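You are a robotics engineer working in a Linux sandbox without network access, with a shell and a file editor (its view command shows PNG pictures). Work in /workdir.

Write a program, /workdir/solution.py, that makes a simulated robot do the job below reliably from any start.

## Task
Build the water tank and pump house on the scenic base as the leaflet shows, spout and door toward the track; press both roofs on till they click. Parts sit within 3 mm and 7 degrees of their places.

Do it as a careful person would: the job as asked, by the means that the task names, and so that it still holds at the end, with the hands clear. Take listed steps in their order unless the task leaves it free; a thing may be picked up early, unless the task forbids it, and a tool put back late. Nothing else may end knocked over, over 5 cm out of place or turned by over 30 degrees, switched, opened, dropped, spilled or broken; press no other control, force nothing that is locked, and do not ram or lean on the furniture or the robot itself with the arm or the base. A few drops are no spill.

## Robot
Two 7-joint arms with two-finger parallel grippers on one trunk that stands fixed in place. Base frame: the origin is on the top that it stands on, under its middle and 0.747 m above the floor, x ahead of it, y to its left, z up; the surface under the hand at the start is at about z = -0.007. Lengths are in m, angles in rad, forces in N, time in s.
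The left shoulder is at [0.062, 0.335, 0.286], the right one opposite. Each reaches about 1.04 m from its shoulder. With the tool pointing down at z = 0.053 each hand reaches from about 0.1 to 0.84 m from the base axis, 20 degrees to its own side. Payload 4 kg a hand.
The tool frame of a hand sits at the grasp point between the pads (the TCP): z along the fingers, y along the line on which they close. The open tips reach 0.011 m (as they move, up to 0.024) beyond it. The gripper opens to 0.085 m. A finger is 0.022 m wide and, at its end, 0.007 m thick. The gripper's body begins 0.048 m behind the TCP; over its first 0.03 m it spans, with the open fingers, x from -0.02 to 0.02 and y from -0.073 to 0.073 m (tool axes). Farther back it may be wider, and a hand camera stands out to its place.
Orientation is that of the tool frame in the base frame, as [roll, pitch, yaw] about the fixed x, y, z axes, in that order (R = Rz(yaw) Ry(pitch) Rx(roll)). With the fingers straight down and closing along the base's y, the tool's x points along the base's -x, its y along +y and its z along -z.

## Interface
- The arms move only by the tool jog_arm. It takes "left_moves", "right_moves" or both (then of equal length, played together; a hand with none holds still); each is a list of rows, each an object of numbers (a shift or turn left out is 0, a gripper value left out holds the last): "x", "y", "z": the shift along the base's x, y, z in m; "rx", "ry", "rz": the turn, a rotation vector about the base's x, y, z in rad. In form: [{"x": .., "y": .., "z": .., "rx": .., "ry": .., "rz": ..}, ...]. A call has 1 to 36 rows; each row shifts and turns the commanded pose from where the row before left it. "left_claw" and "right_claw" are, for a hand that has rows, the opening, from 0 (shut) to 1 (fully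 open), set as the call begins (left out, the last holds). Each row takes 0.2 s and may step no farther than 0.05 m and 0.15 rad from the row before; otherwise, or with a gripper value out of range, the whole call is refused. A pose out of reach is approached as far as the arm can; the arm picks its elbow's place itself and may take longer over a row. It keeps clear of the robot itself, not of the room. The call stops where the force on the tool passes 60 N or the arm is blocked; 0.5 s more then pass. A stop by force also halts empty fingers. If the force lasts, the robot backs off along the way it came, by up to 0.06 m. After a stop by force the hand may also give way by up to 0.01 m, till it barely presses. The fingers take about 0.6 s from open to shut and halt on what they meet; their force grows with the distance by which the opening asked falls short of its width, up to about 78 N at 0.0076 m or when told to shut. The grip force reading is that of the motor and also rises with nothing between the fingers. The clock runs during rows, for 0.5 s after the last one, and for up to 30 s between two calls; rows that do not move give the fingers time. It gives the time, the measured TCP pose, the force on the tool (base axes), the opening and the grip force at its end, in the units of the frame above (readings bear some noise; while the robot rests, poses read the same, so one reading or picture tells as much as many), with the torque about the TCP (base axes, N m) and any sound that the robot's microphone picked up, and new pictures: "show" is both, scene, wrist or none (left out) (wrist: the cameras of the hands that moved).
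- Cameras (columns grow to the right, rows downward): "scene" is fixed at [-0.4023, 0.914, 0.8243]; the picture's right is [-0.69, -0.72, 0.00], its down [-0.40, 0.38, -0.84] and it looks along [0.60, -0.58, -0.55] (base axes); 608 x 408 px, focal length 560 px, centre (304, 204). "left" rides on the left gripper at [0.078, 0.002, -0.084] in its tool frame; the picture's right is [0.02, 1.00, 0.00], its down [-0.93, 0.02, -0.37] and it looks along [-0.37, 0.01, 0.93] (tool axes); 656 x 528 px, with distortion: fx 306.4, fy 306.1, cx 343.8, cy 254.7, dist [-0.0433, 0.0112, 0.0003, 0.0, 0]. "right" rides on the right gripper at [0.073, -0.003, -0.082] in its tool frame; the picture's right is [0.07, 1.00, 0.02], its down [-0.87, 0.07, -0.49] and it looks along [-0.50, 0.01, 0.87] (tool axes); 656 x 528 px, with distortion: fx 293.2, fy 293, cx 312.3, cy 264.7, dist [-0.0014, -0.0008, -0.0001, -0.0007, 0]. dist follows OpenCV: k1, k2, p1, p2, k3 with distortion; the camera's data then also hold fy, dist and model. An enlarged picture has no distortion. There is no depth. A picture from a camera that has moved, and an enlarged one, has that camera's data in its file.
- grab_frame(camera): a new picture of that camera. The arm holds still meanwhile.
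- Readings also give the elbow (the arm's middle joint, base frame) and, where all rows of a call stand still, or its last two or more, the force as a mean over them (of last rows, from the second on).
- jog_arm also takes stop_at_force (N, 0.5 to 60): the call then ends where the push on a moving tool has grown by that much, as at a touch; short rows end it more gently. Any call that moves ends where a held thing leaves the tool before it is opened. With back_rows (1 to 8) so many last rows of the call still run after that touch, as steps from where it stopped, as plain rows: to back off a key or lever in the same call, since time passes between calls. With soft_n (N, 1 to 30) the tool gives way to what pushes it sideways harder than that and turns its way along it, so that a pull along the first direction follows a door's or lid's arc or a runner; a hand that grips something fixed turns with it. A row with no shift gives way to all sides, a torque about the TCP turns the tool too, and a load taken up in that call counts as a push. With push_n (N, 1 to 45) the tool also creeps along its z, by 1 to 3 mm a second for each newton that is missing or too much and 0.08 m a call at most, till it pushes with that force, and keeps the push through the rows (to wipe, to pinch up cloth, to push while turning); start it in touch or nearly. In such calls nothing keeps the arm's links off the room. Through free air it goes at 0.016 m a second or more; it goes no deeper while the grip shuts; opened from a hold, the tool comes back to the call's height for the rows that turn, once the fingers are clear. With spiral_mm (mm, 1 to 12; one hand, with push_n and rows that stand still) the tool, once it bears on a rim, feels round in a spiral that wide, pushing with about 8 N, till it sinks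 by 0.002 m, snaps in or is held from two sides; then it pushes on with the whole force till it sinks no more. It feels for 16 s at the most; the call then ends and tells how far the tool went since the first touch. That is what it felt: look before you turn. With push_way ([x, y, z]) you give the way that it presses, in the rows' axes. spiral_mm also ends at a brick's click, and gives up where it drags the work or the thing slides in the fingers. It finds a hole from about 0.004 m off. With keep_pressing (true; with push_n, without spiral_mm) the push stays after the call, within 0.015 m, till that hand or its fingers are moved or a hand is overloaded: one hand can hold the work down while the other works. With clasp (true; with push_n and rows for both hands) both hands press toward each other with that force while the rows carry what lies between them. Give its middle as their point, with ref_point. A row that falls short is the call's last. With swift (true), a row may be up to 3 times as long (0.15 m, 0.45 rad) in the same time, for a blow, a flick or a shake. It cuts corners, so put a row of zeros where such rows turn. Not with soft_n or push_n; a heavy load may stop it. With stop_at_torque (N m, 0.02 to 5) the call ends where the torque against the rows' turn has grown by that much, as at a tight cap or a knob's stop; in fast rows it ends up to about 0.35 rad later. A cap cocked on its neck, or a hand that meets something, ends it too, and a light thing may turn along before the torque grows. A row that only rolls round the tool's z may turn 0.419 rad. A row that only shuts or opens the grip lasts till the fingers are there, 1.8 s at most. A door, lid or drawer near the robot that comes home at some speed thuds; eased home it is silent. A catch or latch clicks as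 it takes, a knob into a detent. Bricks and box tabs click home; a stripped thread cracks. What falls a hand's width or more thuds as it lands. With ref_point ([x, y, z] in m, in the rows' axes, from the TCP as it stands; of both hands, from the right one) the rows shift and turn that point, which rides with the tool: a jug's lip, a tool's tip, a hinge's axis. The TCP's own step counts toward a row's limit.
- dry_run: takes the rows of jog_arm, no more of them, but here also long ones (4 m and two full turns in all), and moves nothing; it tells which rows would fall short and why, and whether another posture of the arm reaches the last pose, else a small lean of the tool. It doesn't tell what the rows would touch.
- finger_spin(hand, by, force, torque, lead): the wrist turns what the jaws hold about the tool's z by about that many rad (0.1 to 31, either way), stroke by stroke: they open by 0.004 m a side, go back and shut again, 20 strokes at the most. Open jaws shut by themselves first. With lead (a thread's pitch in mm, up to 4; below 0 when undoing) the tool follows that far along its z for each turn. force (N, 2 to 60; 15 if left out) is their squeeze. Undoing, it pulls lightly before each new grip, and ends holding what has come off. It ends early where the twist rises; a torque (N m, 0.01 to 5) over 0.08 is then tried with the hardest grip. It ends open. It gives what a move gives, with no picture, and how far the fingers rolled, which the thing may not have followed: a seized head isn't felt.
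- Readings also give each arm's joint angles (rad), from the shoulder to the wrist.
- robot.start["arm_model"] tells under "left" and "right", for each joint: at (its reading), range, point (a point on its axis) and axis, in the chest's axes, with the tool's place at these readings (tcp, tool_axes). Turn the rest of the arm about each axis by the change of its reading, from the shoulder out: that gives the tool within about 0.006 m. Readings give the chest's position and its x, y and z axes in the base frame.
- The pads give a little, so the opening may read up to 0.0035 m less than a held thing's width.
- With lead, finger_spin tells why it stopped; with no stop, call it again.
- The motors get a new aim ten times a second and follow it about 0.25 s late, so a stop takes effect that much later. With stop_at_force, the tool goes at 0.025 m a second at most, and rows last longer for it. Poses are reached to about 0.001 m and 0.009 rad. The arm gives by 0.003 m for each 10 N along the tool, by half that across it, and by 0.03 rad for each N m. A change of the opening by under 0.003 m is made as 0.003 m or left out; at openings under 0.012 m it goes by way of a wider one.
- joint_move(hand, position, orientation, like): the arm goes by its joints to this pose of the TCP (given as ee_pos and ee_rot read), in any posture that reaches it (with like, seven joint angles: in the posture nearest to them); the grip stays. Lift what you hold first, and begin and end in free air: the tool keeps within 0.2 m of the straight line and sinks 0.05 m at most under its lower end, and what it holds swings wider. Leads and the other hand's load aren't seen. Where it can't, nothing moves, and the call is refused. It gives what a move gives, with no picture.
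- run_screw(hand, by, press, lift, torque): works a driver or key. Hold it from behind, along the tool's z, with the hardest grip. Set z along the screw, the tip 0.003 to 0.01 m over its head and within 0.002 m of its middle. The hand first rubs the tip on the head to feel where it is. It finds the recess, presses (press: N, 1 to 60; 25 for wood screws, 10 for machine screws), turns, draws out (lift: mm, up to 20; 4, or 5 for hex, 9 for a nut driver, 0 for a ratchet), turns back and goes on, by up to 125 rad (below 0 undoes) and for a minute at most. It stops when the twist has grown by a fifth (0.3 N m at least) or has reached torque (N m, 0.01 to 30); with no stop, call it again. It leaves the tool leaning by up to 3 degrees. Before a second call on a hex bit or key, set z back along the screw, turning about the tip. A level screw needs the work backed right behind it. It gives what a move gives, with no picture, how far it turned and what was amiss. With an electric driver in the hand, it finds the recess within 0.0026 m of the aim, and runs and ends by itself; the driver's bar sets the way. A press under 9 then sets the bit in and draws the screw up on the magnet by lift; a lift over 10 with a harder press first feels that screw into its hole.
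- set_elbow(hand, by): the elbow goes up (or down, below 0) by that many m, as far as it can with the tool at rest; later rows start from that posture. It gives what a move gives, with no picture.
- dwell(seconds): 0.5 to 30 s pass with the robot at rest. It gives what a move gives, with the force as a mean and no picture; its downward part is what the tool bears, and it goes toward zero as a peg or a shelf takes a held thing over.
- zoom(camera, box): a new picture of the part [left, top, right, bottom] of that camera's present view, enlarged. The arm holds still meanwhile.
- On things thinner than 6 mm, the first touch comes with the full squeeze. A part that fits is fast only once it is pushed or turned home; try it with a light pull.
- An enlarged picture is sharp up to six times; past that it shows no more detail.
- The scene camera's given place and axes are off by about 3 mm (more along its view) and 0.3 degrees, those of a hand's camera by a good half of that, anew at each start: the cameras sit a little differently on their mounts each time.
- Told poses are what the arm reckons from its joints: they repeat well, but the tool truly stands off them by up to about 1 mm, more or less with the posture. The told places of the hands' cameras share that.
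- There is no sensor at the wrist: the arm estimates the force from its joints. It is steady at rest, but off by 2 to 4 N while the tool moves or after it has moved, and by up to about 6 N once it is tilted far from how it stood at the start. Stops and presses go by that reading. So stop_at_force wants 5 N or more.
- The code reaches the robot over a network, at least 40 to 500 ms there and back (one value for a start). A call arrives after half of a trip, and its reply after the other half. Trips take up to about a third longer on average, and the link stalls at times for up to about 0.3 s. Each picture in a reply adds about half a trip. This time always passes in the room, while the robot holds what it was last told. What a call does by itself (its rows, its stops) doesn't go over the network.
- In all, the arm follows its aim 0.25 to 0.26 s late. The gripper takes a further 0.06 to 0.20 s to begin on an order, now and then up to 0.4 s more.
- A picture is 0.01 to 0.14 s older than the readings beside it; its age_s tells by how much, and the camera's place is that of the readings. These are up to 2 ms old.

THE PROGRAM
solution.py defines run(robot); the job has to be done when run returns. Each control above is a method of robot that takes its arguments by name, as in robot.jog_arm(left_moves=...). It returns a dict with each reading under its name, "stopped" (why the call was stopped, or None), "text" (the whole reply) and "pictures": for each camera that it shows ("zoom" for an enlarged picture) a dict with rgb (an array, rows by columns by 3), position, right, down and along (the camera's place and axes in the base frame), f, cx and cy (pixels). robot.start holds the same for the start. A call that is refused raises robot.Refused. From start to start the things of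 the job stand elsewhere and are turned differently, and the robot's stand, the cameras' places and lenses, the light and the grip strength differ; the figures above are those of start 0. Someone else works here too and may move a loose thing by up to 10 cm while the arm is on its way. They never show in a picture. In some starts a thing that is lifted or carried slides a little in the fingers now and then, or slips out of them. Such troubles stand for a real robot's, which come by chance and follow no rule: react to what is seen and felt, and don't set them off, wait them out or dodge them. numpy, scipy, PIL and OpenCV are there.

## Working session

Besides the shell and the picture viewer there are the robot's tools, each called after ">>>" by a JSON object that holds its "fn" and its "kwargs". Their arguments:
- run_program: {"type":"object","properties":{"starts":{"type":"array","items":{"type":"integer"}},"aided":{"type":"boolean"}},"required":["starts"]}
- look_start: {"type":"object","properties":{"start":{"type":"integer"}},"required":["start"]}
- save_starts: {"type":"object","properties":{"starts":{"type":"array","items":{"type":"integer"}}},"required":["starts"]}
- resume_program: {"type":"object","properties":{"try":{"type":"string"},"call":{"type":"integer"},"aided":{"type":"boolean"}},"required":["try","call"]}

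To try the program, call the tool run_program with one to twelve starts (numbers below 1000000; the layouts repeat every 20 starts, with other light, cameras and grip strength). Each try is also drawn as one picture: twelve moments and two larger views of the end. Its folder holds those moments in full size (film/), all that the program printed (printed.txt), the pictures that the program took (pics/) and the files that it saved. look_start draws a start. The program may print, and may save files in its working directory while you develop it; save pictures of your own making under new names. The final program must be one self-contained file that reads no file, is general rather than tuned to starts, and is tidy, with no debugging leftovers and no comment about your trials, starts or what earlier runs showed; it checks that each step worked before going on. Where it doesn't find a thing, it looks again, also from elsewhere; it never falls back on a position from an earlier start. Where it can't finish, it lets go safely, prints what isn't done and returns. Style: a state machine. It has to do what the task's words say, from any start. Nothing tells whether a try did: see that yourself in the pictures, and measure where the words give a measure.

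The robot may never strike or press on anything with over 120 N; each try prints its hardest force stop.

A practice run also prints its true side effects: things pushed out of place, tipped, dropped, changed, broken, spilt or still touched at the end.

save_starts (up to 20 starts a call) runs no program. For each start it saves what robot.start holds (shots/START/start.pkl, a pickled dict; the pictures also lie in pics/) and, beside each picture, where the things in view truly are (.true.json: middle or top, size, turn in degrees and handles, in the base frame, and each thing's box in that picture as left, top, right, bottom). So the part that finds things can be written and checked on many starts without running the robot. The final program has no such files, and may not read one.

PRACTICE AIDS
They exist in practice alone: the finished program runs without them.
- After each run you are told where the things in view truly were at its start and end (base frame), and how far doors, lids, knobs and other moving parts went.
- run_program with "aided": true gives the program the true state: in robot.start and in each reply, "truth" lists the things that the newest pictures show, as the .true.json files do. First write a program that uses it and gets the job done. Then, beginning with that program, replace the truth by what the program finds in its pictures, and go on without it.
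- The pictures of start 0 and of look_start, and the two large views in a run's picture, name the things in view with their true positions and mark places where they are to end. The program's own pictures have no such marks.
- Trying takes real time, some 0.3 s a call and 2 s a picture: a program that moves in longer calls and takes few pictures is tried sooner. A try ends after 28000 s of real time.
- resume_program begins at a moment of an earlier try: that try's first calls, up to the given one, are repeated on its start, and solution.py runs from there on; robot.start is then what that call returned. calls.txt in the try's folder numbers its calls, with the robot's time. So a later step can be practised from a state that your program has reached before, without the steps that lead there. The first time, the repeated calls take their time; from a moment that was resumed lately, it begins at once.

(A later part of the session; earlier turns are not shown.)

```bash
cd /workdir; cat dev/src/h_build.py
```

```text
from src.g_plan import *  # DEV


# ---------------------------------------------------------------------------------------------
# The state machine
# ---------------------------------------------------------------------------------------------

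SQUEEZE, HOVER = 5 * MM, 4 * MM
TOUCH = 8.0
PRESSES = (15.0, 25.0, 35.0, 48.0)
PATIENCE = 10


class State(Enum):
    PREPARE = auto()
    CHOOSE = auto()
    SURVEY = auto()
    INSPECT = auto()
    PLAN = auto()
    TAKE = auto()
    HAND_OVER = auto()
    CARRY = auto()
    ALIGN = auto()
    INSERT = auto()
    PRESS = auto()
    RELEASE = auto()
    CHECK = auto()
    SET_DOWN = auto()
    RECOVER = auto()
    FINISH = auto()
    END = auto()


class Build:
    """Each state has a method of its name, which does the state's work and returns the next state."""

    def __init__(self, robot):
        self.arms = [Arm(robot, "left"), Arm(robot, "right")]
        self.scene = Scene()
        self.steps = list(STEPS)
        self.worker = self.arms[0]
        self.part = self.chosen = self.grip = self.resting = None
        self.setbacks = 0

    def run(self, state=State.PREPARE):
        while state is not State.END:
            log_state(self, state)  # LOG
            try:
                state = getattr(self, state.name.lower())()
            except Setback as setback:
                print(f"{state.name.lower()}: {setback}")
                self.setbacks += 1
                state = State.RECOVER

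    # Helpers

    @property
    def step(self):
        return self.steps[0]

    @property
    def seat(self):
        return self.scene.seat(self.step)

    @property
    def helper(self):
        return self.other(self.worker)

    def other(self, arm):
        return self.arms[arm is self.arms[0]]

    def arms_by_side(self, place):
        return sorted(self.arms, key=lambda arm: -arm.side * place[1])

    def held(self):
        """The part in the worker's fingers, where it is now."""
        self.part.body = self.part.body.at(self.worker.pose @ inverse(self.grip.tool))
        return self.part.body

    def state_with_part(self):
        if self.chosen.aside:
            return State.SET_DOWN
        return State.HAND_OVER if self.chosen.meeting is not None and self.worker is self.chosen.arm else State.CARRY

    def still_holds(self):
        return abs(self.worker.opening - self.grip.width) < 2.5 * MM

    def height(self):
        return self.held().pose[2, 3] - self.seat.pose[2, 3]

    def over_seat(self, height):
        """The tool pose that holds the part at a height over its seat."""
        return shifted(self.seat.pose @ self.grip.tool, height * Z)

    def obstacles_for(self, arm, hands=()):
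        if self.grip:
            self.held()
        own_load = [self.part] if self.grip and arm is self.worker else []
        return self.scene.obstacles(*own_load, hands=[self.other(arm).hand, *hands])

    def travel(self, arm, goal):
        if norm(goal[:3, 3] - arm.pose[:3, 3]) < 5 * MM and norm(turn_between(arm.pose, goal)) < 0.05:
            return
        load = self.held() if self.grip and arm is self.worker else None
        way = find_way(arm, goal, self.obstacles_for(arm), load)
        if way is None:
            raise Setback("there is no clear way")
        self.glide(arm, way[0])
        for pose in way[1:]:
            arm.swing_to(pose)
        self.glide(arm, goal)

    @staticmethod
    def glide(arm, goal, least=3 * MM):
        """A straight move on which nothing should be touched."""
        if norm(goal[:3, 3] - arm.pose[:3, 3]) > least and not arm.line_to(goal, stop_at_force=1.5 * TOUCH):
            raise Setback(arm.reply["stopped"])

    def park(self, arm):
        self.travel(arm, shifted(spin(Z, -arm.side * np.pi / 2) @ DOWN, (0.36, 0.02 + 0.38 * arm.side, 0.28)))

    def go_to_see(self, arm, points, distance, elevations, eyes=(), hands=(), sweep=np.pi):
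        if arm.opening < FULL_OPENING - 3 * MM:
            arm.open_to(FULL_OPENING)
        for pose in viewpoints(arm, points, distance, elevations, self.obstacles_for(arm, hands), eyes, sweep)[:5]:
            try:
                self.travel(arm, pose)
                return arm.rest()
            except Setback as setback:
                print(f"viewpoint: {setback}")
        raise Setback("there is no free viewpoint")

    def views_of_patch(self, number):
        middle = PATCHES[number]
        arm = self.helper if self.grip else self.arms_by_side(middle)[0]
        self.park(self.other(arm))
        square, views = np.c_[CORNERS, np.zeros(4)] * PATCH_HALF / 2, []
        for _ in range(3):
            self.go_to_see(arm, middle + square + 0.03 * Z, 0.39, (1.05,), [view.eye for view in views])
            views += [arm.look(middle + tile + square, 15 * MM) for tile in square]
        return views

    def views_of_walls(self):
        views = []
        for arm, heading in zip((*self.arms, self.arms[1]), np.add((0.4, -0.55, -1.4), RANDOM.uniform(-0.1, 0.1))):
            self.travel(arm, shifted(spin(Z, heading) @ spin(Y, -0.4) @ DOWN, (0.38, 0.03 + 0.3 * arm.side, 0.36)))
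            arm.rest()
            views.append(arm.look(arm.hand.corners, 1.0))
        return views

    def find_leaflet(self):
        """The leaflet is only in the way; till it is found, the arms keep out of the back of the table."""
        arm, scene = self.helper if self.grip else self.arms[0], self.scene
        self.park(self.other(arm))
        ahead = np.array([0.49, 0.0, 0.12])
        self.go_to_see(arm, ahead[None], 0.33, (0.7, 0.85), [ahead + Y])
        sighting = scene.seek_leaflet([arm.look(scene.base.body.corners, 1.0)])
        scene.leaflet.body = sighting.body if sighting.quality > FAINT else None

    def find_lost_things(self):
        scene, views = self.scene, functools.cache(self.views_of_patch)
        if not scene.base.body and scene.find(scene.base, views).quality <= FAINT:
            raise Setback("the base was not found")
        if not scene.leaflet.body:
            self.find_leaflet()
        for board in scene.boards:
            if not board.body:
                scene.find(board, views)
        scene.find_parts(views)

    def views_from_both(self, points, margin):
        own, side = [arm.look(points, margin) for arm in (self.worker, self.helper)]
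        side.screens += own.screens
        return [own, side]

    def views_of_seat(self, body):
        """Pictures from both hands of a body and of what it is to sit on, made to agree on the latter."""
        views = self.views_from_both(np.r_[body.corners, self.scene.seat(step_under(self.step)).corners], 5 * MM)
        if not self.scene.register(self.step, views):
            raise Setback(f"the {self.step.on.name} did not show where expected")
        return views

    def measure_grip(self, views):
        skew = 0.004 if self.grip.width < 6 * MM else 0.025
        leeway = Leeway((3, 1, 3), (skew, 0.08, skew), axes=self.worker.pose[:3, :3])
        sighting = self.scene.sight(self.part, self.held().placing, leeway, views)
        if sighting.quality < FAINT or not self.still_holds():
            raise Setback(f"the {self.part.kind.name} is not in the fingers as expected")
        self.part.body = sighting.body
        self.grip.tool = inverse(sighting.body.pose) @ self.worker.pose

    def sits_in_place(self):
        """Whether the part shows in its seat.  It cannot sit too low, and a roof that clicked is home."""
        try:
            views = self.views_of_seat(self.seat)
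        except Setback:
            return False
        sighting = self.scene.sight(self.part, self.seat.placing, Leeway(1.5, 0.04), views)
        self.part.body = turned_to_mark(self.part.kind.mark, sighting.body, views, loyalty=0.2).body
        shift, turn = self.part.body.middle - self.seat.middle, turn_between(self.seat.pose, self.part.body.pose)
        log_check(self, sighting, shift, turn)  # LOG
        miss = norm(np.maximum(shift, (-1, -1, 0)))
        return sighting.quality > FAINT and miss < (3 if self.step.clicks else 2) * MM and norm(turn) < np.radians(5)

    def grasp(self, arm, grip, leeway):
        """Comes up to the part, aims by a last look, and shuts the fingers on it."""
        part = self.part
        arm.misses.append(part.body.pose @ grip.tool)
        self.travel(arm, backed(part.body.pose @ grip.tool))
        arm.rest()
        sighting = self.scene.sight(part, part.body.placing, leeway, [arm.look(part.body.corners)])
        if sighting.quality < FAINT:
            raise Setback(f"the {part.kind.name} is no longer where it was")
        part.body, tool = sighting.body, sighting.body.pose @ grip.tool
        arm.open_to(grip.opening)
        self.glide(arm, backed(tool, 20 * MM))
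        arm.line_to(tool, pace=2.5 * MM, stop_at_force=TOUCH)
        if norm(arm.pose[:3, 3] - tool[:3, 3]) < 4 * MM:
            arm.open_to(grip.width - SQUEEZE)
            arm.rest()
        if abs(arm.opening - grip.width) > 2 * MM:
            self.let_go(arm, grip.opening)
            raise Setback(f"the fingers missed the {part.kind.name}")
        arm.misses.pop()

    @staticmethod
    def let_go(arm, opening):
        arm.open_to(opening)
        arm.line_to(backed(arm.pose), pace=8 * MM)

    def lower_and_let_go(self):
        """Lowers the held part till it bears on whatever is under it."""
        while (drop := self.held().corners[:, 2].min() - self.scene.table) > 0:
            goal = shifted(self.worker.pose, -min(drop + 2 * MM, 50 * MM) * Z)
            if not self.worker.line_to(goal, pace=1.5 * MM, stop_at_force=TOUCH):
                break
        self.held()
        opening, self.grip = self.grip.opening, None
        self.let_go(self.worker, opening)

    # States

    def prepare(self):
        for arm in reversed(self.arms):
            arm.line_to(shifted(arm.pose, Z * (0.36 - arm.pose[2, 3])))
            self.park(arm)
            arm.calibrate()
        return State.SURVEY

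    def choose(self):
        """Takes up the next step, with the nearest part of its kind."""
        if not self.steps or self.setbacks >= PATIENCE:
            return State.FINISH
        parts = [part for part in self.scene.parts if part.kind is self.step.kind and not part.seated_by]
        if not self.scene.base.body or not any(part.body for part in parts):
            return State.SURVEY
        if self.grip:
            return self.state_with_part()
        self.part = min((part for part in parts if part.body),
                        key=lambda part: norm(part.body.middle - self.seat.middle))
        return State.INSPECT

    def survey(self):
        """Looks for the room's walls, and for all the things that have no known place."""
        scene = self.scene
        if scene.walls is UNSEEN_WALLS and not self.grip:
            scene.walls = find_walls(self.views_of_walls())
        self.find_lost_things()
        if not any(part.body for part in scene.parts if part.kind is self.step.kind and not part.seated_by):
            raise Setback(f"the {self.step.kind.name} was not found")
        return State.CHOOSE

    def inspect(self):
        """Looks closely at the part and its neighbours from two sides, or more till all is certain."""
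        part, mark, close = self.part, self.part.kind.mark, []
        self.worker = self.arms_by_side(part.body.middle)[0]
        self.park(self.helper)
        for elevations in ((0.8, 1.0), (1.0, 1.2), (1.2, 1.4), (0.9, 1.1)):
            self.go_to_see(self.worker, part.body.spread(40), 0.24, elevations, [view.eye for view in close])
            close.append(self.worker.look(part.body.corners, 35 * MM))
            if len(close) > 1:
                sighting = self.scene.examine(part, part.body, close)
                certain = sighting.quality > CLEAR and part.kind.turn_apart(part.body, sighting.body) < 0.3
                part.body = sighting.body
                if certain and (not mark or turned_to_mark(mark, part.body, close).quality > mark.needed):
                    break
        if sighting.quality < FAIR:
            part.lose()
            raise Setback(f"the {part.kind.name} is not where it seemed to be")
        if not self.scene.identify(part, close):
            raise Setback(f"what seemed to be the {self.step.kind.name} is the {part.kind.name}")
        if not self.scene.refresh([*close, self.worker.look(part.body.corners, 0.15)], part):
            self.find_lost_things()
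        return State.PLAN

    def plan(self):
        """Picks the arm and the grip.  A part that seems to be sunk into the ground really lies on it."""
        part, corners = self.part, self.part.body.corners
        body = part.body.at(shifted(part.body.pose, Z * max(0, *self.scene.ground(corners) - corners[:, 2])))
        self.chosen = best_plan(self.arms_by_side(body.middle), part.kind, body, self.seat,
                                self.scene.obstacles(part), may_put_aside=not (self.chosen and self.chosen.aside))
        if not self.chosen:
            raise Setback(f"there is no room to grip the {part.kind.name}")
        log_plan(self)  # LOG
        return State.TAKE

    def take(self):
        self.worker = self.chosen.arm
        self.park(self.helper)
        self.grasp(self.worker, self.chosen.grip, Leeway((2, 2, 0.4), (0.005, 0.005, 0.02)))
        self.grip, self.resting = self.chosen.grip, self.part.body
        self.glide(self.worker, shifted(self.worker.pose, 40 * MM * Z))
        return self.state_with_part()

    def hand_over(self):
        """Passes a part that could not be taken the right way round to the other hand."""
        giver, taker, part = self.worker, self.helper, self.part
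        self.travel(giver, self.chosen.meeting @ self.grip.tool)
        self.go_to_see(taker, self.held().spread(40), 0.24, (0.2, 0.5, 0.8), [giver.eye])
        giver.rest()
        self.measure_grip(self.views_from_both(part.body.corners, 15 * MM))
        source = Station(taker, part.kind, part.body, self.scene.obstacles(part, hands=[giver.hand]),
                         TAKING_GAPS, in_air=True)
        plan = plan_direct(source, Station(taker, part.kind, self.seat, self.scene.obstacles(part), LEAVING_GAPS))
        if not plan:
            raise Setback(f"there is no room for the other hand on the {part.kind.name}")
        self.travel(taker, backed(part.body.pose @ plan.grip.tool, 2 * STANDOFF))
        self.glide(taker, backed(taker.pose, -STANDOFF))
        try:
            self.grasp(taker, plan.grip, Leeway(1, 0.01))
            opening, self.worker, self.grip, self.resting = self.grip.opening, taker, plan.grip, self.seat
            self.let_go(giver, opening)
        finally:
            self.glide(self.helper, backed(self.helper.pose))
        self.park(giver)
        return State.CARRY

    def carry(self):
        """Brings the part high over its seat, and the other hand to where it can watch."""
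        scene, worker = self.scene, self.worker
        grip = Station(worker, self.part.kind, self.seat, scene.obstacles(self.part), LEAVING_GAPS).adapt(self.grip)
        if not grip:
            return State.SET_DOWN
        self.grip, self.resting = grip, self.seat
        self.park(self.helper)
        top = max(thing.body.corners[:, 2].max() for thing in scene.things if thing.seated_by or thing is scene.base)
        self.travel(worker, self.over_seat(top + 20 * MM - self.seat.pose[2, 3]))
        entering = self.seat.at(shifted(self.seat.pose, self.step.depth * MM * Z))
        points = np.r_[entering.spread(40), scene.seat(step_under(self.step)).spread(30) + MM * Z]
        hands = [hand_at(backed(self.over_seat(0), back), grip.opening, fine=True) for back in (0, STANDOFF)]
        self.go_to_see(self.helper, points, 0.29, (0.45, 0.6, 0.8), [(self.over_seat(0) @ worker.mount)[:3, 3]],
                       hands, sweep=1.1)
        worker.rest()
        own, side = worker.look(self.held().corners, 15 * MM), self.helper.look(points, 1.0)
        side.screens += own.screens
        if not scene.follow(scene.base, [side]):
            scene.base.lose()
            raise Setback("the base has been moved")
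        self.measure_grip([own, side])
        return State.ALIGN

    def align(self):
        """Holds the part just over its seat, and corrects its pose by what both cameras show."""
        height = self.step.depth * MM * self.scene.scale + HOVER
        self.glide(self.worker, self.over_seat(max(height, self.height())))
        self.glide(self.worker, self.over_seat(height))
        for _ in range(4):
            self.worker.rest()
            self.measure_grip(self.views_of_seat(self.held()))
            miss = norm(self.part.body.corners - self.seat.corners - height * Z).max()
            note(f"miss {miss / MM:.1f}")  # LOG
            if miss > 12 * MM:
                break
            self.glide(self.worker, self.over_seat(height), least=0.0)
            if miss < 2.5 * MM:
                return State.INSERT
        raise Setback(f"the {self.part.kind.name} would not line up with its seat")

    def insert(self):
        """Lowers the part into its seat, and feels for the way in if it bears on the rim."""
        allowed = (0.7 if self.step.clicks else 0.4) * self.step.depth * MM
        self.worker.heard_click = False
        self.worker.line_to(self.over_seat(-MM), pace=1.3 * MM, stop_at_force=TOUCH)
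        note(f"short {self.height() / MM:.1f}")  # LOG
        if self.height() > allowed:
            self.worker.jog([np.zeros(6)] * 2, push_n=TOUCH, push_way=[0, 0, -1], spiral_mm=2.0)
            note(f"spiral {self.height() / MM:.1f}")  # LOG
        if self.height() > allowed:
            raise Setback(f"the {self.part.kind.name} caught on the way in")
        return State.PRESS if self.step.clicks else State.RELEASE

    def press(self):
        """Presses a roof down, harder each time, till it clicks."""
        for force in PRESSES:
            self.worker.line_to(shifted(self.worker.pose, -25 * MM * Z), pace=0.7 * MM, stop_at_force=force)
            note(f"press {force} {self.height() / MM:.1f}")  # LOG
            if self.worker.heard_click:
                return State.RELEASE
        raise Setback(f"the {self.part.kind.name} did not click")

    def release(self):
        opening, self.grip = self.grip.opening, None
        self.part.body = self.seat
        self.let_go(self.worker, opening)
        return State.CHECK

    def check(self):
        """Looks whether the part sits in its place, and from elsewhere if it does not seem to."""
        self.worker.open_to(max(self.worker.opening, 50 * MM))
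        self.worker.rest()
        if not self.sits_in_place():
            for arm in (self.worker, self.helper):
                self.go_to_see(arm, self.seat.spread(40), 0.26, (0.6, 0.8), [self.other(arm).eye], sweep=1.1)
            if not self.sits_in_place():
                raise Setback(f"the {self.part.kind.name} does not sit in its place")
        self.part.seated_by, self.part.body = self.step, self.seat
        self.steps.pop(0)
        self.setbacks = 0
        return State.CHOOSE

    def set_down(self):
        """Lays the held part on a free spot of the table, to be taken anew."""
        self.park(self.helper)
        tool = free_spot(self.worker, self.resting, self.grip, self.obstacles_for(self.worker))
        if tool is None:
            raise Setback(f"there is no free spot for the {self.part.kind.name}")
        self.travel(self.worker, shifted(tool, 25 * MM * Z))
        self.lower_and_let_go()
        self.setbacks += 1
        return State.CHOOSE

    def recover(self):
        """Lifts the working hand clear.  A dropped part is sought anew, and so are all if setbacks go on."""
        self.worker.rest()
        if self.grip and not self.still_holds():
            self.held()
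            self.part.lose()
            self.grip = None
        for part in self.scene.parts:
            if part.body and not (self.grip or part.seated_by) and self.setbacks % 4 == 0:
                part.lose()
        rise = np.clip(0.2 - self.worker.pose[2, 3], 0, 50 * MM)
        self.worker.line_to(shifted(self.worker.pose, rise * Z), pace=8 * MM)
        if self.grip and self.setbacks in (PATIENCE // 2, PATIENCE):
            return State.SET_DOWN
        if self.setbacks >= PATIENCE:
            return State.FINISH
        return State.CHOOSE if all(thing.body for thing in self.scene.things) else State.SURVEY

    def finish(self):
        if self.grip:
            self.lower_and_let_go()
        for arm in self.arms:
            try:
                self.park(arm)
            except Setback as setback:
                print(f"parking: {setback}")
        if self.steps:
            print("Not done:", ", ".join(step.kind.name for step in self.steps))
        else:
            print("The water tank and the pump house are built.")
        return State.END


def run(robot):
    Build(robot).run()
```

```bash
cd /workdir; cat dev/src/g_plan.py; cat dev/src/e_arm.py
```

```text
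from src.f_scene import *  # DEV


# ---------------------------------------------------------------------------------------------
# Planning grips, viewpoints and ways.  Costs count like millimetres of clearance given up.
# ---------------------------------------------------------------------------------------------

ROOMY, TIGHTEST, GIVE = 4 * MM, 0.3 * MM, 2 * MM
TAKING_GAPS = ((6 * MM, 0.0), (4 * MM, 0.3), (2.5 * MM, 0.6))
LEAVING_GAPS = ((2.5 * MM, 0.0),)
HANDOVER_COST, ASIDE_COST, MISS_COST, WORST_COST = 3.0, 10.0, 4.0, 45.0


@dataclass
class Grip:
    """The tool's pose in a part's frame, with the fingers shut to `width` and opened to `opening`."""
    tool: np.ndarray
    width: float
    cost: float
    opening: float = FULL_OPENING


@dataclass
class Plan:
    """An arm takes a part: to seat it, to hold it in a `meeting` pose for the other arm, or to put it `aside`."""
    arm: Arm
    grip: Grip
    cost: float
    meeting: np.ndarray = None
    aside: bool = False


@functools.cache
def grips_on(kind, scale):
    grips = []
    depths, offsets = ((7, 0), (4.8, 1), (3.2, 2.5)), ((0, 0), (5, 1), (-5, 1))
    for pinch, side, angle in itertools.product(kind.pinches, (1, -1), np.radians(range(0, 360, 15))):
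        across, width = side * pinch.axis, pinch.width * MM * scale
        ahead = carry(spin(across, angle), X if across[2] else -Z)
        middle = pose_of(np.multiply(pinch.point, MM * scale), np.c_[np.cross(across, ahead), across, ahead])
        grips += [Grip(middle @ pose_of((offset * MM, 0, depth * MM - fingertip(width))), width,
                       pinch.cost + shallow + aside)
                  for depth, shallow in depths for offset, aside in offsets]
    return grips


def lean_cost(upward):
    """The cost of a hand's lean, from the upward part of the tool's z."""
    lean = np.arccos(np.clip(-upward, -1, 1))
    return 2 * lean + 2 * lean ** 2


class Station:
    """A part at a place where an arm is to take it or to leave it."""

    def __init__(self, arm, kind, body, obstacles, gaps, in_air=False):
        self.arm, self.kind, self.body, self.obstacles, self.gaps = arm, kind, body, obstacles, gaps
        self.in_air = in_air
        self.itself = Obstacles([body])
        self.grips = grips_on(kind, body.scale)
        self.turns = np.array(kind.symmetries)
        upward = np.array([grip.tool[:3, 2] for grip in self.grips]) @ (body.pose @ self.turns)[:, 2, :3].T
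        self.least_costs = self.lean_cost(upward.min(1))

    def lean_cost(self, upward):
        return 0.1 * lean_cost(upward) if self.in_air else np.where(upward < -0.45, lean_cost(upward), np.inf)

    def adapt(self, grip):
        """The cheapest of a grip's symmetric twins, with an opening and its cost here; None if none will do."""
        best = None
        for cost, k in sorted((self.effort(grip, turn), k) for k, turn in enumerate(self.turns)):
            for gap, narrow in self.gaps:
                if cost + narrow < (best.cost if best else np.inf):
                    twin = Grip(self.turns[k] @ grip.tool, grip.width, cost + narrow, grip.width + 2 * gap)
                    twin.cost += self.crowding(twin)
                    if twin.cost < (best.cost if best else np.inf):
                        best = twin
        return best

    def effort(self, grip, turn):
        tool = self.body.pose @ turn @ grip.tool
        cost = float(self.lean_cost(tool[2, 2]))
        for pose in (shifted(tool, 0.05 * Z), backed(tool), tool):
            if cost == np.inf or (joints := self.arm.posture(pose)) is None:
                return np.inf
        misses = sum(norm(tool[:3, 3] - missed[:3, 3]) < 12 * MM and norm(turn_between(tool, missed)) < 0.4
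                     for missed in self.arm.misses)
        across = max(0, -0.2 - self.arm.side * tool[1, 3])
        return cost + MISS_COST * misses + 60 * across + 0.04 * joints[6] ** 2 + 5 * max(0, abs(joints[6]) - 2.5)

    def crowding(self, grip):
        """The cost of passing close to things.  As the arm gives, the tips may just touch what is under them."""
        tool = self.body.pose @ grip.tool
        backs = [-tool[:3, 2] * back for back in (GIVE, 15 * MM, 35 * MM)]
        ups = [] if self.in_air or tool[2, 2] < -0.99 else [Z * up * MM for up in (10, 25)]
        shut_gap, gap = self.obstacles.clearance(hand_at(shifted(tool, backs[0]), grip.width), ROOMY), ROOMY
        for by in backs + ups:
            if min(shut_gap, gap) >= TIGHTEST:
                gap = self.obstacles.clearance(hand_at(shifted(tool, by), grip.opening), gap)
        if min(shut_gap, gap) < TIGHTEST or self.itself.clearance(hand_at(tool, grip.opening), ROOMY) < 1.2 * MM:
            return np.inf
        hidden = self.obstacles.hidden_share((tool @ self.arm.mount)[:3, 3], self.body.spread(12))
        return 0.4 * ((ROOMY - gap) / MM) ** 2 + 0.2 * ((ROOMY - shut_gap) / MM) ** 2 + 0.5 * hidden

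    def choices(self, count, ceiling):
        """The cheapest few grips that will do."""
        bounds = self.least_costs + [grip.cost for grip in self.grips]
        adapted = (replace(twin, cost=twin.cost + self.grips[k].cost) for k in np.argsort(bounds)
                   if bounds[k] < ceiling and (twin := self.adapt(self.grips[k])))
        return list(itertools.islice((grip for grip in adapted if grip.cost < ceiling), count))


def plan_direct(source, seat, ceiling=WORST_COST):
    """The cheapest grip with which one arm both takes and seats a part."""
    best, bounds = None, source.least_costs + seat.least_costs + [grip.cost for grip in source.grips]
    for k in np.argsort(bounds):
        if bounds[k] >= ceiling:
            break
        grip = source.grips[k]
        if (leaving := seat.adapt(grip)) and (taking := source.adapt(grip)):
            cost = grip.cost + taking.cost + leaving.cost
            if cost < ceiling:
                best, ceiling = Plan(source.arm, taking, cost), cost - 0.3
    return best


def plan_handover(source, seat, ceiling):
    """A grip for one arm, and a pose in which it leaves room for a grip with which the other seats the part."""
    givers = source.choices(40, ceiling - HANDOVER_COST)
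    takers = [replace(grip, tool=turn @ grip.tool) for grip in seat.choices(40 * bool(givers), ceiling)
              for turn in seat.turns[::max(1, len(seat.turns) // 4)]]
    hands = [Obstacles([hand_at(giver.tool, opening, fine=True) for opening in (giver.width, giver.opening)])
             for giver in givers]
    pairs = [(HANDOVER_COST + giver.cost + taker.cost, giver, hand, taker)
             for giver, hand in zip(givers, hands) for taker in takers]
    best = None
    for cost, giver, hand, taker in sorted(pairs, key=lambda pair: pair[0]):
        gap, needed = 2 * ROOMY, max(2 * MM, 2 * ROOMY - 2 * (ceiling - cost) * MM)
        for back, wider in ((0, 8), (0, 0), (15, 8)):
            if gap > needed:
                gap = hand.clearance(hand_at(backed(taker.tool, back * MM), taker.width + wider * MM), gap)
        if gap > needed:
            meeting = meeting_pose(source.body, ((source.arm, giver), (seat.arm, taker)), source.obstacles)
            if meeting is not None:
                best = Plan(source.arm, giver, cost + 0.5 * (2 * ROOMY - gap) / MM, meeting)
                ceiling = best.cost - 0.3
    return best


def plan_aside(source, _, ceiling):
    """A grip with which a part can at least be put where it is easier to take."""
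    plans = [Plan(source.arm, grip, grip.cost + ASIDE_COST, aside=True)
             for grip in source.choices(20, ceiling - ASIDE_COST)]
    return min(plans, key=lambda plan: plan.cost, default=None)


def best_plan(arms, kind, body, seat, obstacles, may_put_aside):
    """The cheapest way to begin with a part; the first arm is the nearer one."""
    near, far = [Station(arm, kind, body, obstacles, TAKING_GAPS) for arm in arms]
    near_seat, far_seat = [Station(arm, kind, seat, obstacles, LEAVING_GAPS) for arm in arms]
    ways = [(plan_direct, near, near_seat), (plan_direct, far, far_seat),
            (plan_handover, near, far_seat), (plan_handover, far, near_seat),
            (plan_aside, near, None), (plan_aside, far, None)]
    best = None
    for planner, source, goal in ways:
        if planner is not plan_aside or not best or may_put_aside and body.pose[2, 2] > 0.9:
            best = planner(source, goal, best.cost - 1 if best else WORST_COST) or best
    return best


def meeting_pose(body, holds, obstacles):
    """A pose of a part in the air in which two arms, each from its own side, can hold it with ease."""
    def ease(pose):
        tools = [(arm, pose @ grip.tool) for arm, grip in holds]
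        return sum(-arm.side * tool[1, 2] - 0.5 * tool[2, 2] for arm, tool in tools)

    poses = [pose_of(MEETING_PLACE - turn @ body.shape.middle, turn)
             for turn in Rotation.random(600, random_state=RANDOM).as_matrix()]
    for pose in sorted(poses, key=ease, reverse=True)[:100]:
        hands = [(arm, backed(pose @ grip.tool, back)) for arm, grip in holds for back in (0, 2 * STANDOFF)]
        if (all(arm.posture(tool, spare=0.15) is not None for arm, tool in hands)
                and all(obstacles.clearance(hand_at(tool, FULL_OPENING), 0.02) >= 0.02 for _, tool in hands)):
            return pose
    return None


def viewpoints(arm, points, distance, elevations, obstacles, eyes, sweep):
    """Tool poses for looking at some points, the best first: a free sight from elsewhere than other eyes.

    The arm looks from its own side, or from up to `sweep` rad round from there.
    """
    target, rated = points.mean(0), []
    bearings = np.arange(RANDOM.uniform(0, 0.25) - sweep, sweep, 0.25) + arm.side * np.pi / 2
    for bearing, elevation in grid(bearings, elevations):
        for farther, aside in itertools.product((0, 0.05, 0.1), (0.25, -0.15)):
            pose = arm.viewpoint(target, bearing, elevation, distance + farther, aside)
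            joints = arm.posture(pose)
            if joints is not None and obstacles.clearance(hand_at(pose, FULL_OPENING), 0.035) >= 0.035:
                eye = (pose @ arm.mount)[:3, 3]
                apart = min([abs(np.sin(bearing - np.arctan2(*(other - target)[1::-1]))) for other in eyes], default=0)
                across = max(0, 0.15 - arm.side * carry(pose, -HAND * Z)[1])
                effort = 0.05 * norm(joints - arm.joints) + 2 * across + 2 * farther - 0.3 * aside
                rated.append((effort + 2 * obstacles.hidden_share(eye, points) - 2 * apart, pose))
                break
    return [pose for _, pose in sorted(rated, key=lambda entry: entry[0])]


def free_spot(arm, body, grip, obstacles):
    """A tool pose that rests a held body on the open table, within easy reach; or None."""
    around, handy = Obstacles(obstacles.bodies, walls=obstacles.walls), np.array([0.4, 0.25 * arm.side])
    height = obstacles.table + body.pose[2, 3] - body.corners[:, 2].min()
    places = sorted(handy + RANDOM.uniform(-0.25, 0.25, (400, 2)), key=lambda place: norm(place - handy))
    for room, place, turn in itertools.product((45 * MM, 20 * MM), places, (0, 1, -1)):
        there = body.at(shifted(spin(Z, turn) @ pose_of(turn=body.pose[:3, :3]), (*place, height)))
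        tool = there.pose @ grip.tool
        hands = hand_at(tool, grip.opening), hand_at(backed(tool), FULL_OPENING)
        if (norm(place - arm.shoulder[:2]) > 0.29
                and all(arm.posture(shifted(hand.pose, rise * Z)) is not None for hand in hands for rise in (0, 0.06))
                and around.clearance(there, room) >= room
                and all(around.clearance(hand, 20 * MM) >= 20 * MM for hand in hands)):
            return tool
    return None


def find_way(arm, goal, obstacles, load=None):
    """Poses to swing through from over the arm's pose to over the goal, no higher than need be; or None."""
    start = arm.pose
    movers = [hand_at(start, arm.opening)] + [load] * bool(load)

    def free(pose, room):
        return all(obstacles.clearance(body.at(pose @ inverse(start) @ body.pose), room) >= room for body in movers)

    def clear(first, last, room):
        postures = np.linspace(first, last, 3 + int(np.abs(last - first) @ [20, 20, 15, 15, 10, 10, 4]))
        return all(free(arm.pose_at(joints), room) for joints in RANDOM.permutation(postures))

    def raised(pose, level):
        return shifted(pose, Z * max(0, level - pose[2, 3]))

    ceiling = min(next((level for level in np.arange(pose[2, 3], 0.42, 0.015)
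                        if not free(raised(pose, level + 0.015), 2 * MM)), 0.42) for pose in (start, goal))
    places = RANDOM.uniform((0.3, 0.15, 0.2), (0.5, 0.45, 0.36), (12, 3)) * [1, arm.side, 1]
    detours = [[shifted(spin(Z, RANDOM.uniform(1.5, 4.8)) @ DOWN, place)] for place in places]
    for room, detour in itertools.product((15 * MM, 6 * MM), [[]] + detours):
        for level in np.arange(min(start[2, 3], goal[2, 3]), ceiling + MM, 0.045 if detour else 0.015):
            way = [raised(start, level), *detour, raised(goal, level)]
            postures = [arm.joints if level <= start[2, 3] else arm.posture(way[0]), *map(arm.posture, way[1:])]
            if (all(joints is not None for joints in postures)
                    and all(clear(*pair, room) for pair in itertools.pairwise(postures))):
                return way
    return None
from src.d_search import *  # DEV


# ---------------------------------------------------------------------------------------------
# An arm with its hand and camera
# ---------------------------------------------------------------------------------------------

DOWN = pose_of(turn=np.diag([-1.0, 1.0, -1.0]))
SHOULDER = np.array([0.06, 0.33, 0.2858])
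UPPER_ARM, FOREARM, HAND = 0.4208, 0.3144, 0.3095
FULL_OPENING = 85 * MM
STANDOFF = 45 * MM
MEETING_PLACE = np.array([0.36, 0.0, 0.26])


def fingertip(opening):
    """How far the tips reach beyond the tool's point; the fingers swing on a parallel linkage."""
    return np.sqrt(0.05715 ** 2 - (opening / 2 - 0.0049) ** 2) - 0.0322


def pad_solid(opening_mm, side, layer, paint=None):
    """A layer of a finger's pad, which has rounded corners at its tip."""
    tip, arc = fingertip(opening_mm * MM) / MM, np.linspace(0, np.pi / 2, 5)
    border = [(11, tip - 37.5), *zip(6 + 5 * np.cos(arc), tip - 5 + 5 * np.sin(arc))]
    return Solid([(i * x, side * (opening_mm / 2 + y), z) for x, z in border for y in layer for i in (-1, 1)],
                 paint)


@functools.cache
def hand_shape(opening_mm, with_wrist, fine):
    tip, face = fingertip(opening_mm * MM) / MM, opening_mm / 2
    solids = [box(40, 76, (-95, -48))]
    if with_wrist:
        solids += [lathe([(20, -48), (40, -85), (47, -150), (47, -360)], sides=12),
                   box((-58, 100), 42, (-125, -79)), box((0, 80), 92, (-178, -143))]
    back = [(7.5, face + y, tip - z) for y, z in ((6, 4), (10, 5), (13.5, 13), (15, 38), (6, 38))]
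    knuckle = [(13.5, face + y, tip - z) for y, z in ((1.5, 38), (16, 35), (30, 37), (30, 50), (1.5, 50))]
    links = [(19.5, face + 1.5, tip - 44), (19.5, face + 8, tip - 38), (19.5, 6, -60),
             (13.5, face + 30, tip - 40), (15, 62 + face / 4, -55), (19.5, 62, -95)]
    for side in (-1, 1):
        solids += [pad_solid(opening_mm, side, (0, 7))]
        solids += [Solid([(i * x, side * y, z) for x, y, z in corners for i in (-1, 1)])
                   for corners in (back, knuckle, links)]
    return Shape(solids, 2 * MM, 6 * MM) if fine else Shape(solids, 30 * MM, 20 * MM)


def hand_at(pose, opening, with_wrist=True, fine=False):
    return Body(hand_shape(round(opening / MM), with_wrist, fine), pose)


def backed(tool, by=STANDOFF):
    return tool @ pose_of(-by * Z)


class Setback(Exception):
    """Something did not go as planned."""


class Arm:
    def __init__(self, robot, name):
        self.robot, self.name = robot, name
        self.side = 1 if name == "left" else -1
        self.shoulder = SHOULDER * [1, self.side, 1]
        self.rest()
        self.lens = robot.grab_frame(camera=name)["pictures"][name]
        self.mount = inverse(self.pose) @ self.camera_pose(self.lens)
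        self.mount_error = np.zeros(3)
        self.heard_click = False
        self.misses = []

    @property
    def pose(self):
        turn = Rotation.from_euler("xyz", self.reply[self.name + "_ee_rot"]).as_matrix()
        return pose_of(self.reply[self.name + "_ee_pos"], turn)

    @property
    def opening(self):
        return self.reply[self.name + "_width"]

    @property
    def force(self):
        return np.array(self.reply[self.name + "_force"])

    @property
    def joints(self):
        return np.array(self.reply[self.name + "_joint angles"])

    @property
    def eye(self):
        return (self.pose @ self.mount)[:3, 3]

    @property
    def hand(self):
        return hand_at(self.pose, self.opening, fine=True)

    def signed(self, joints):
        return np.multiply(joints, [-self.side, 1, self.side, 1, self.side, 1, self.side])

    def posture(self, pose, spare=0.0):
        """Joint angles for a tool pose with the elbow up, or None if it is too near a joint's limit."""
        wrist = carry(pose, -HAND * Z) - self.shoulder
        if not 0.251 + 0.1 * spare < norm(wrist) < 0.715 or wrist[0] < 0:
            return None
        elbow = np.arccos((wrist @ wrist - UPPER_ARM ** 2 - FOREARM ** 2) / (2 * UPPER_ARM * FOREARM))
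        heading = np.arctan2(wrist[1], wrist[0])
        lean = (np.arctan2(norm(wrist[:2]), wrist[2])
                - np.arctan2(FOREARM * np.sin(elbow), UPPER_ARM + FOREARM * np.cos(elbow)))
        rest = spin(Y, -lean - elbow) @ spin(Z, -heading) @ pose @ spin(Z, np.pi)
        roll, bend = np.arctan2(rest[1, 2], rest[0, 2]), np.arccos(np.clip(rest[2, 2], -1, 1))
        if abs(roll) > 2.0:
            roll, bend = roll - np.sign(roll) * np.pi, -bend
        rest = spin(Y, -bend) @ spin(Z, -roll) @ rest
        twist = np.arctan2(rest[1, 0], rest[0, 0])
        if abs(bend) > 1.95 - spare or abs(twist) > 2.85 - spare or abs(roll) > 2.0 - spare or lean < -0.4:
            return None
        return self.signed([heading, lean, 0, elbow, roll, bend, twist])

    def pose_at(self, joints):
        pose = pose_of(self.shoulder)
        lengths = (0, UPPER_ARM, 0, FOREARM, 0, HAND, 0)
        for angle, axis, length in zip(self.signed(joints), itertools.cycle((Z, Y)), lengths):
            pose = pose @ spin(axis, angle) @ pose_of(length * Z)
        return pose @ spin(Z, np.pi)

    def swing_to(self, pose, joints=None, halvings=2):
        """Goes to a pose by the joints, by way of the middle posture if the whole swing is refused."""
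        joints = self.posture(pose) if joints is None else joints
        angles = Rotation.from_matrix(pose[:3, :3]).as_euler("xyz")
        try:
            self.reply = self.robot.joint_move(hand=self.name, position=pose[:3, 3].tolist(),
                                               orientation=angles.tolist(), like=joints.tolist())
        except self.robot.Refused as refusal:
            if not halvings:
                raise Setback(str(refusal)) from refusal
            middle = (self.joints + joints) / 2
            self.swing_to(self.pose_at(middle), middle, halvings - 1)
            self.swing_to(pose, joints, halvings - 1)
        if norm(self.pose[:3, 3] - pose[:3, 3]) > 10 * MM:
            raise Setback(self.reply["stopped"] or "the arm fell short")

    def jog(self, steps, **options):
        rows = [dict(zip(("x", "y", "z", "rx", "ry", "rz"), map(float, step))) for step in steps]
        self.reply = self.robot.jog_arm(**{self.name + "_moves": rows}, **options)
        self.heard_click |= any(sound in str(self.reply.get("heard")) for sound in ("click", "snap"))
        return not self.reply["stopped"]

    def line_to(self, pose, pace=25 * MM, **options):
        """Goes straight to a pose, by `pace` a row.  Tells whether nothing stopped the arm."""
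        way = np.r_[pose[:3, 3] - self.pose[:3, 3], turn_between(self.pose, pose)]
        count = int(np.clip(np.ceil(max(norm(way[:3]) / pace, norm(way[3:]) / 0.12)), 1, 36))
        return self.jog([way / count] * count, **options)

    def open_to(self, opening):
        self.jog([np.zeros(6)], **{self.name + "_claw": float(np.clip(opening / FULL_OPENING, 0, 1))})

    def rest(self):
        self.reply = self.robot.dwell(seconds=0.5)

    @staticmethod
    def camera_pose(picture):
        axes = np.column_stack([picture["right"], picture["down"], picture["along"]])
        return pose_of(picture["position"], Rotation.from_matrix(axes).as_matrix())

    def viewpoint(self, target, bearing, elevation, distance, aside):
        """The tool pose with the camera at a bearing from the target, which shows `aside` rad off its axis."""
        sight = self.mount[:3, :3] @ [0, -np.sin(aside), np.cos(aside)]
        tilt = np.arctan2(sight[2], -sight[0]) - elevation
        turn = spin(Z, bearing + np.pi) @ spin(Y, -tilt) @ DOWN
        return shifted(turn, target - carry(turn, self.mount[:3, 3] + distance * sight))

    def calibrate(self):
        """Measures how far the camera sits off its told place, by where it sees the finger pads."""
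        self.open_to(60 * MM)
        self.rest()
        pads = Kind("pads", [pad_solid(self.opening / MM, side, layer, paint) for side in (-1, 1)
                             for layer, paint in (((0.07, 1.65), "black"), ((1.65, 6.68), "slate"))])
        view = replace(self.look(carry(self.pose, pads.shape.corners), 4 * MM), screens=[])
        sighting = search(pads, self.pose[None], Leeway(2.5), [view])[0]
        log("pads", pads, [sighting], [view], self.pose)  # LOG
        self.mount_error = self.mount_error - carry(inverse(self.pose), sighting.body.pose[:3, 3])

    def look(self, points, margin=10 * MM):
        """An enlarged picture of the points and a margin round them."""
        lens = self.lens
        whole = View(lens["rgb"], self.pose @ self.mount, lens["f"], np.array([lens["cx"], lens["cy"]]))
        size, pixels = np.array(whole.rgb.shape[1::-1]), whole.project(points)
        rim = margin / whole.pixel_size(points.mean(0))
        low, high = np.clip(pixels.min(0) - rim, 0, size), np.clip(pixels.max(0) + rim, 0, size)
        half = size * np.clip(((high - low) / size).max(), 1 / 6, 1) / 2
        middle = np.clip((low + high) / 2, half, size - half)
        window = np.round(np.r_[middle - half, middle + half]).astype(int).tolist()
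        picture = self.robot.zoom(camera=self.name, box=window)["pictures"]["zoom"]
        pose = shifted(self.camera_pose(picture), self.pose[:3, :3] @ self.mount_error)
        return View(picture["rgb"], pose, picture["f"], np.array([picture["cx"], picture["cy"]]) - 0.5,
                    [hand_at(self.pose, self.opening, with_wrist=False)])
```

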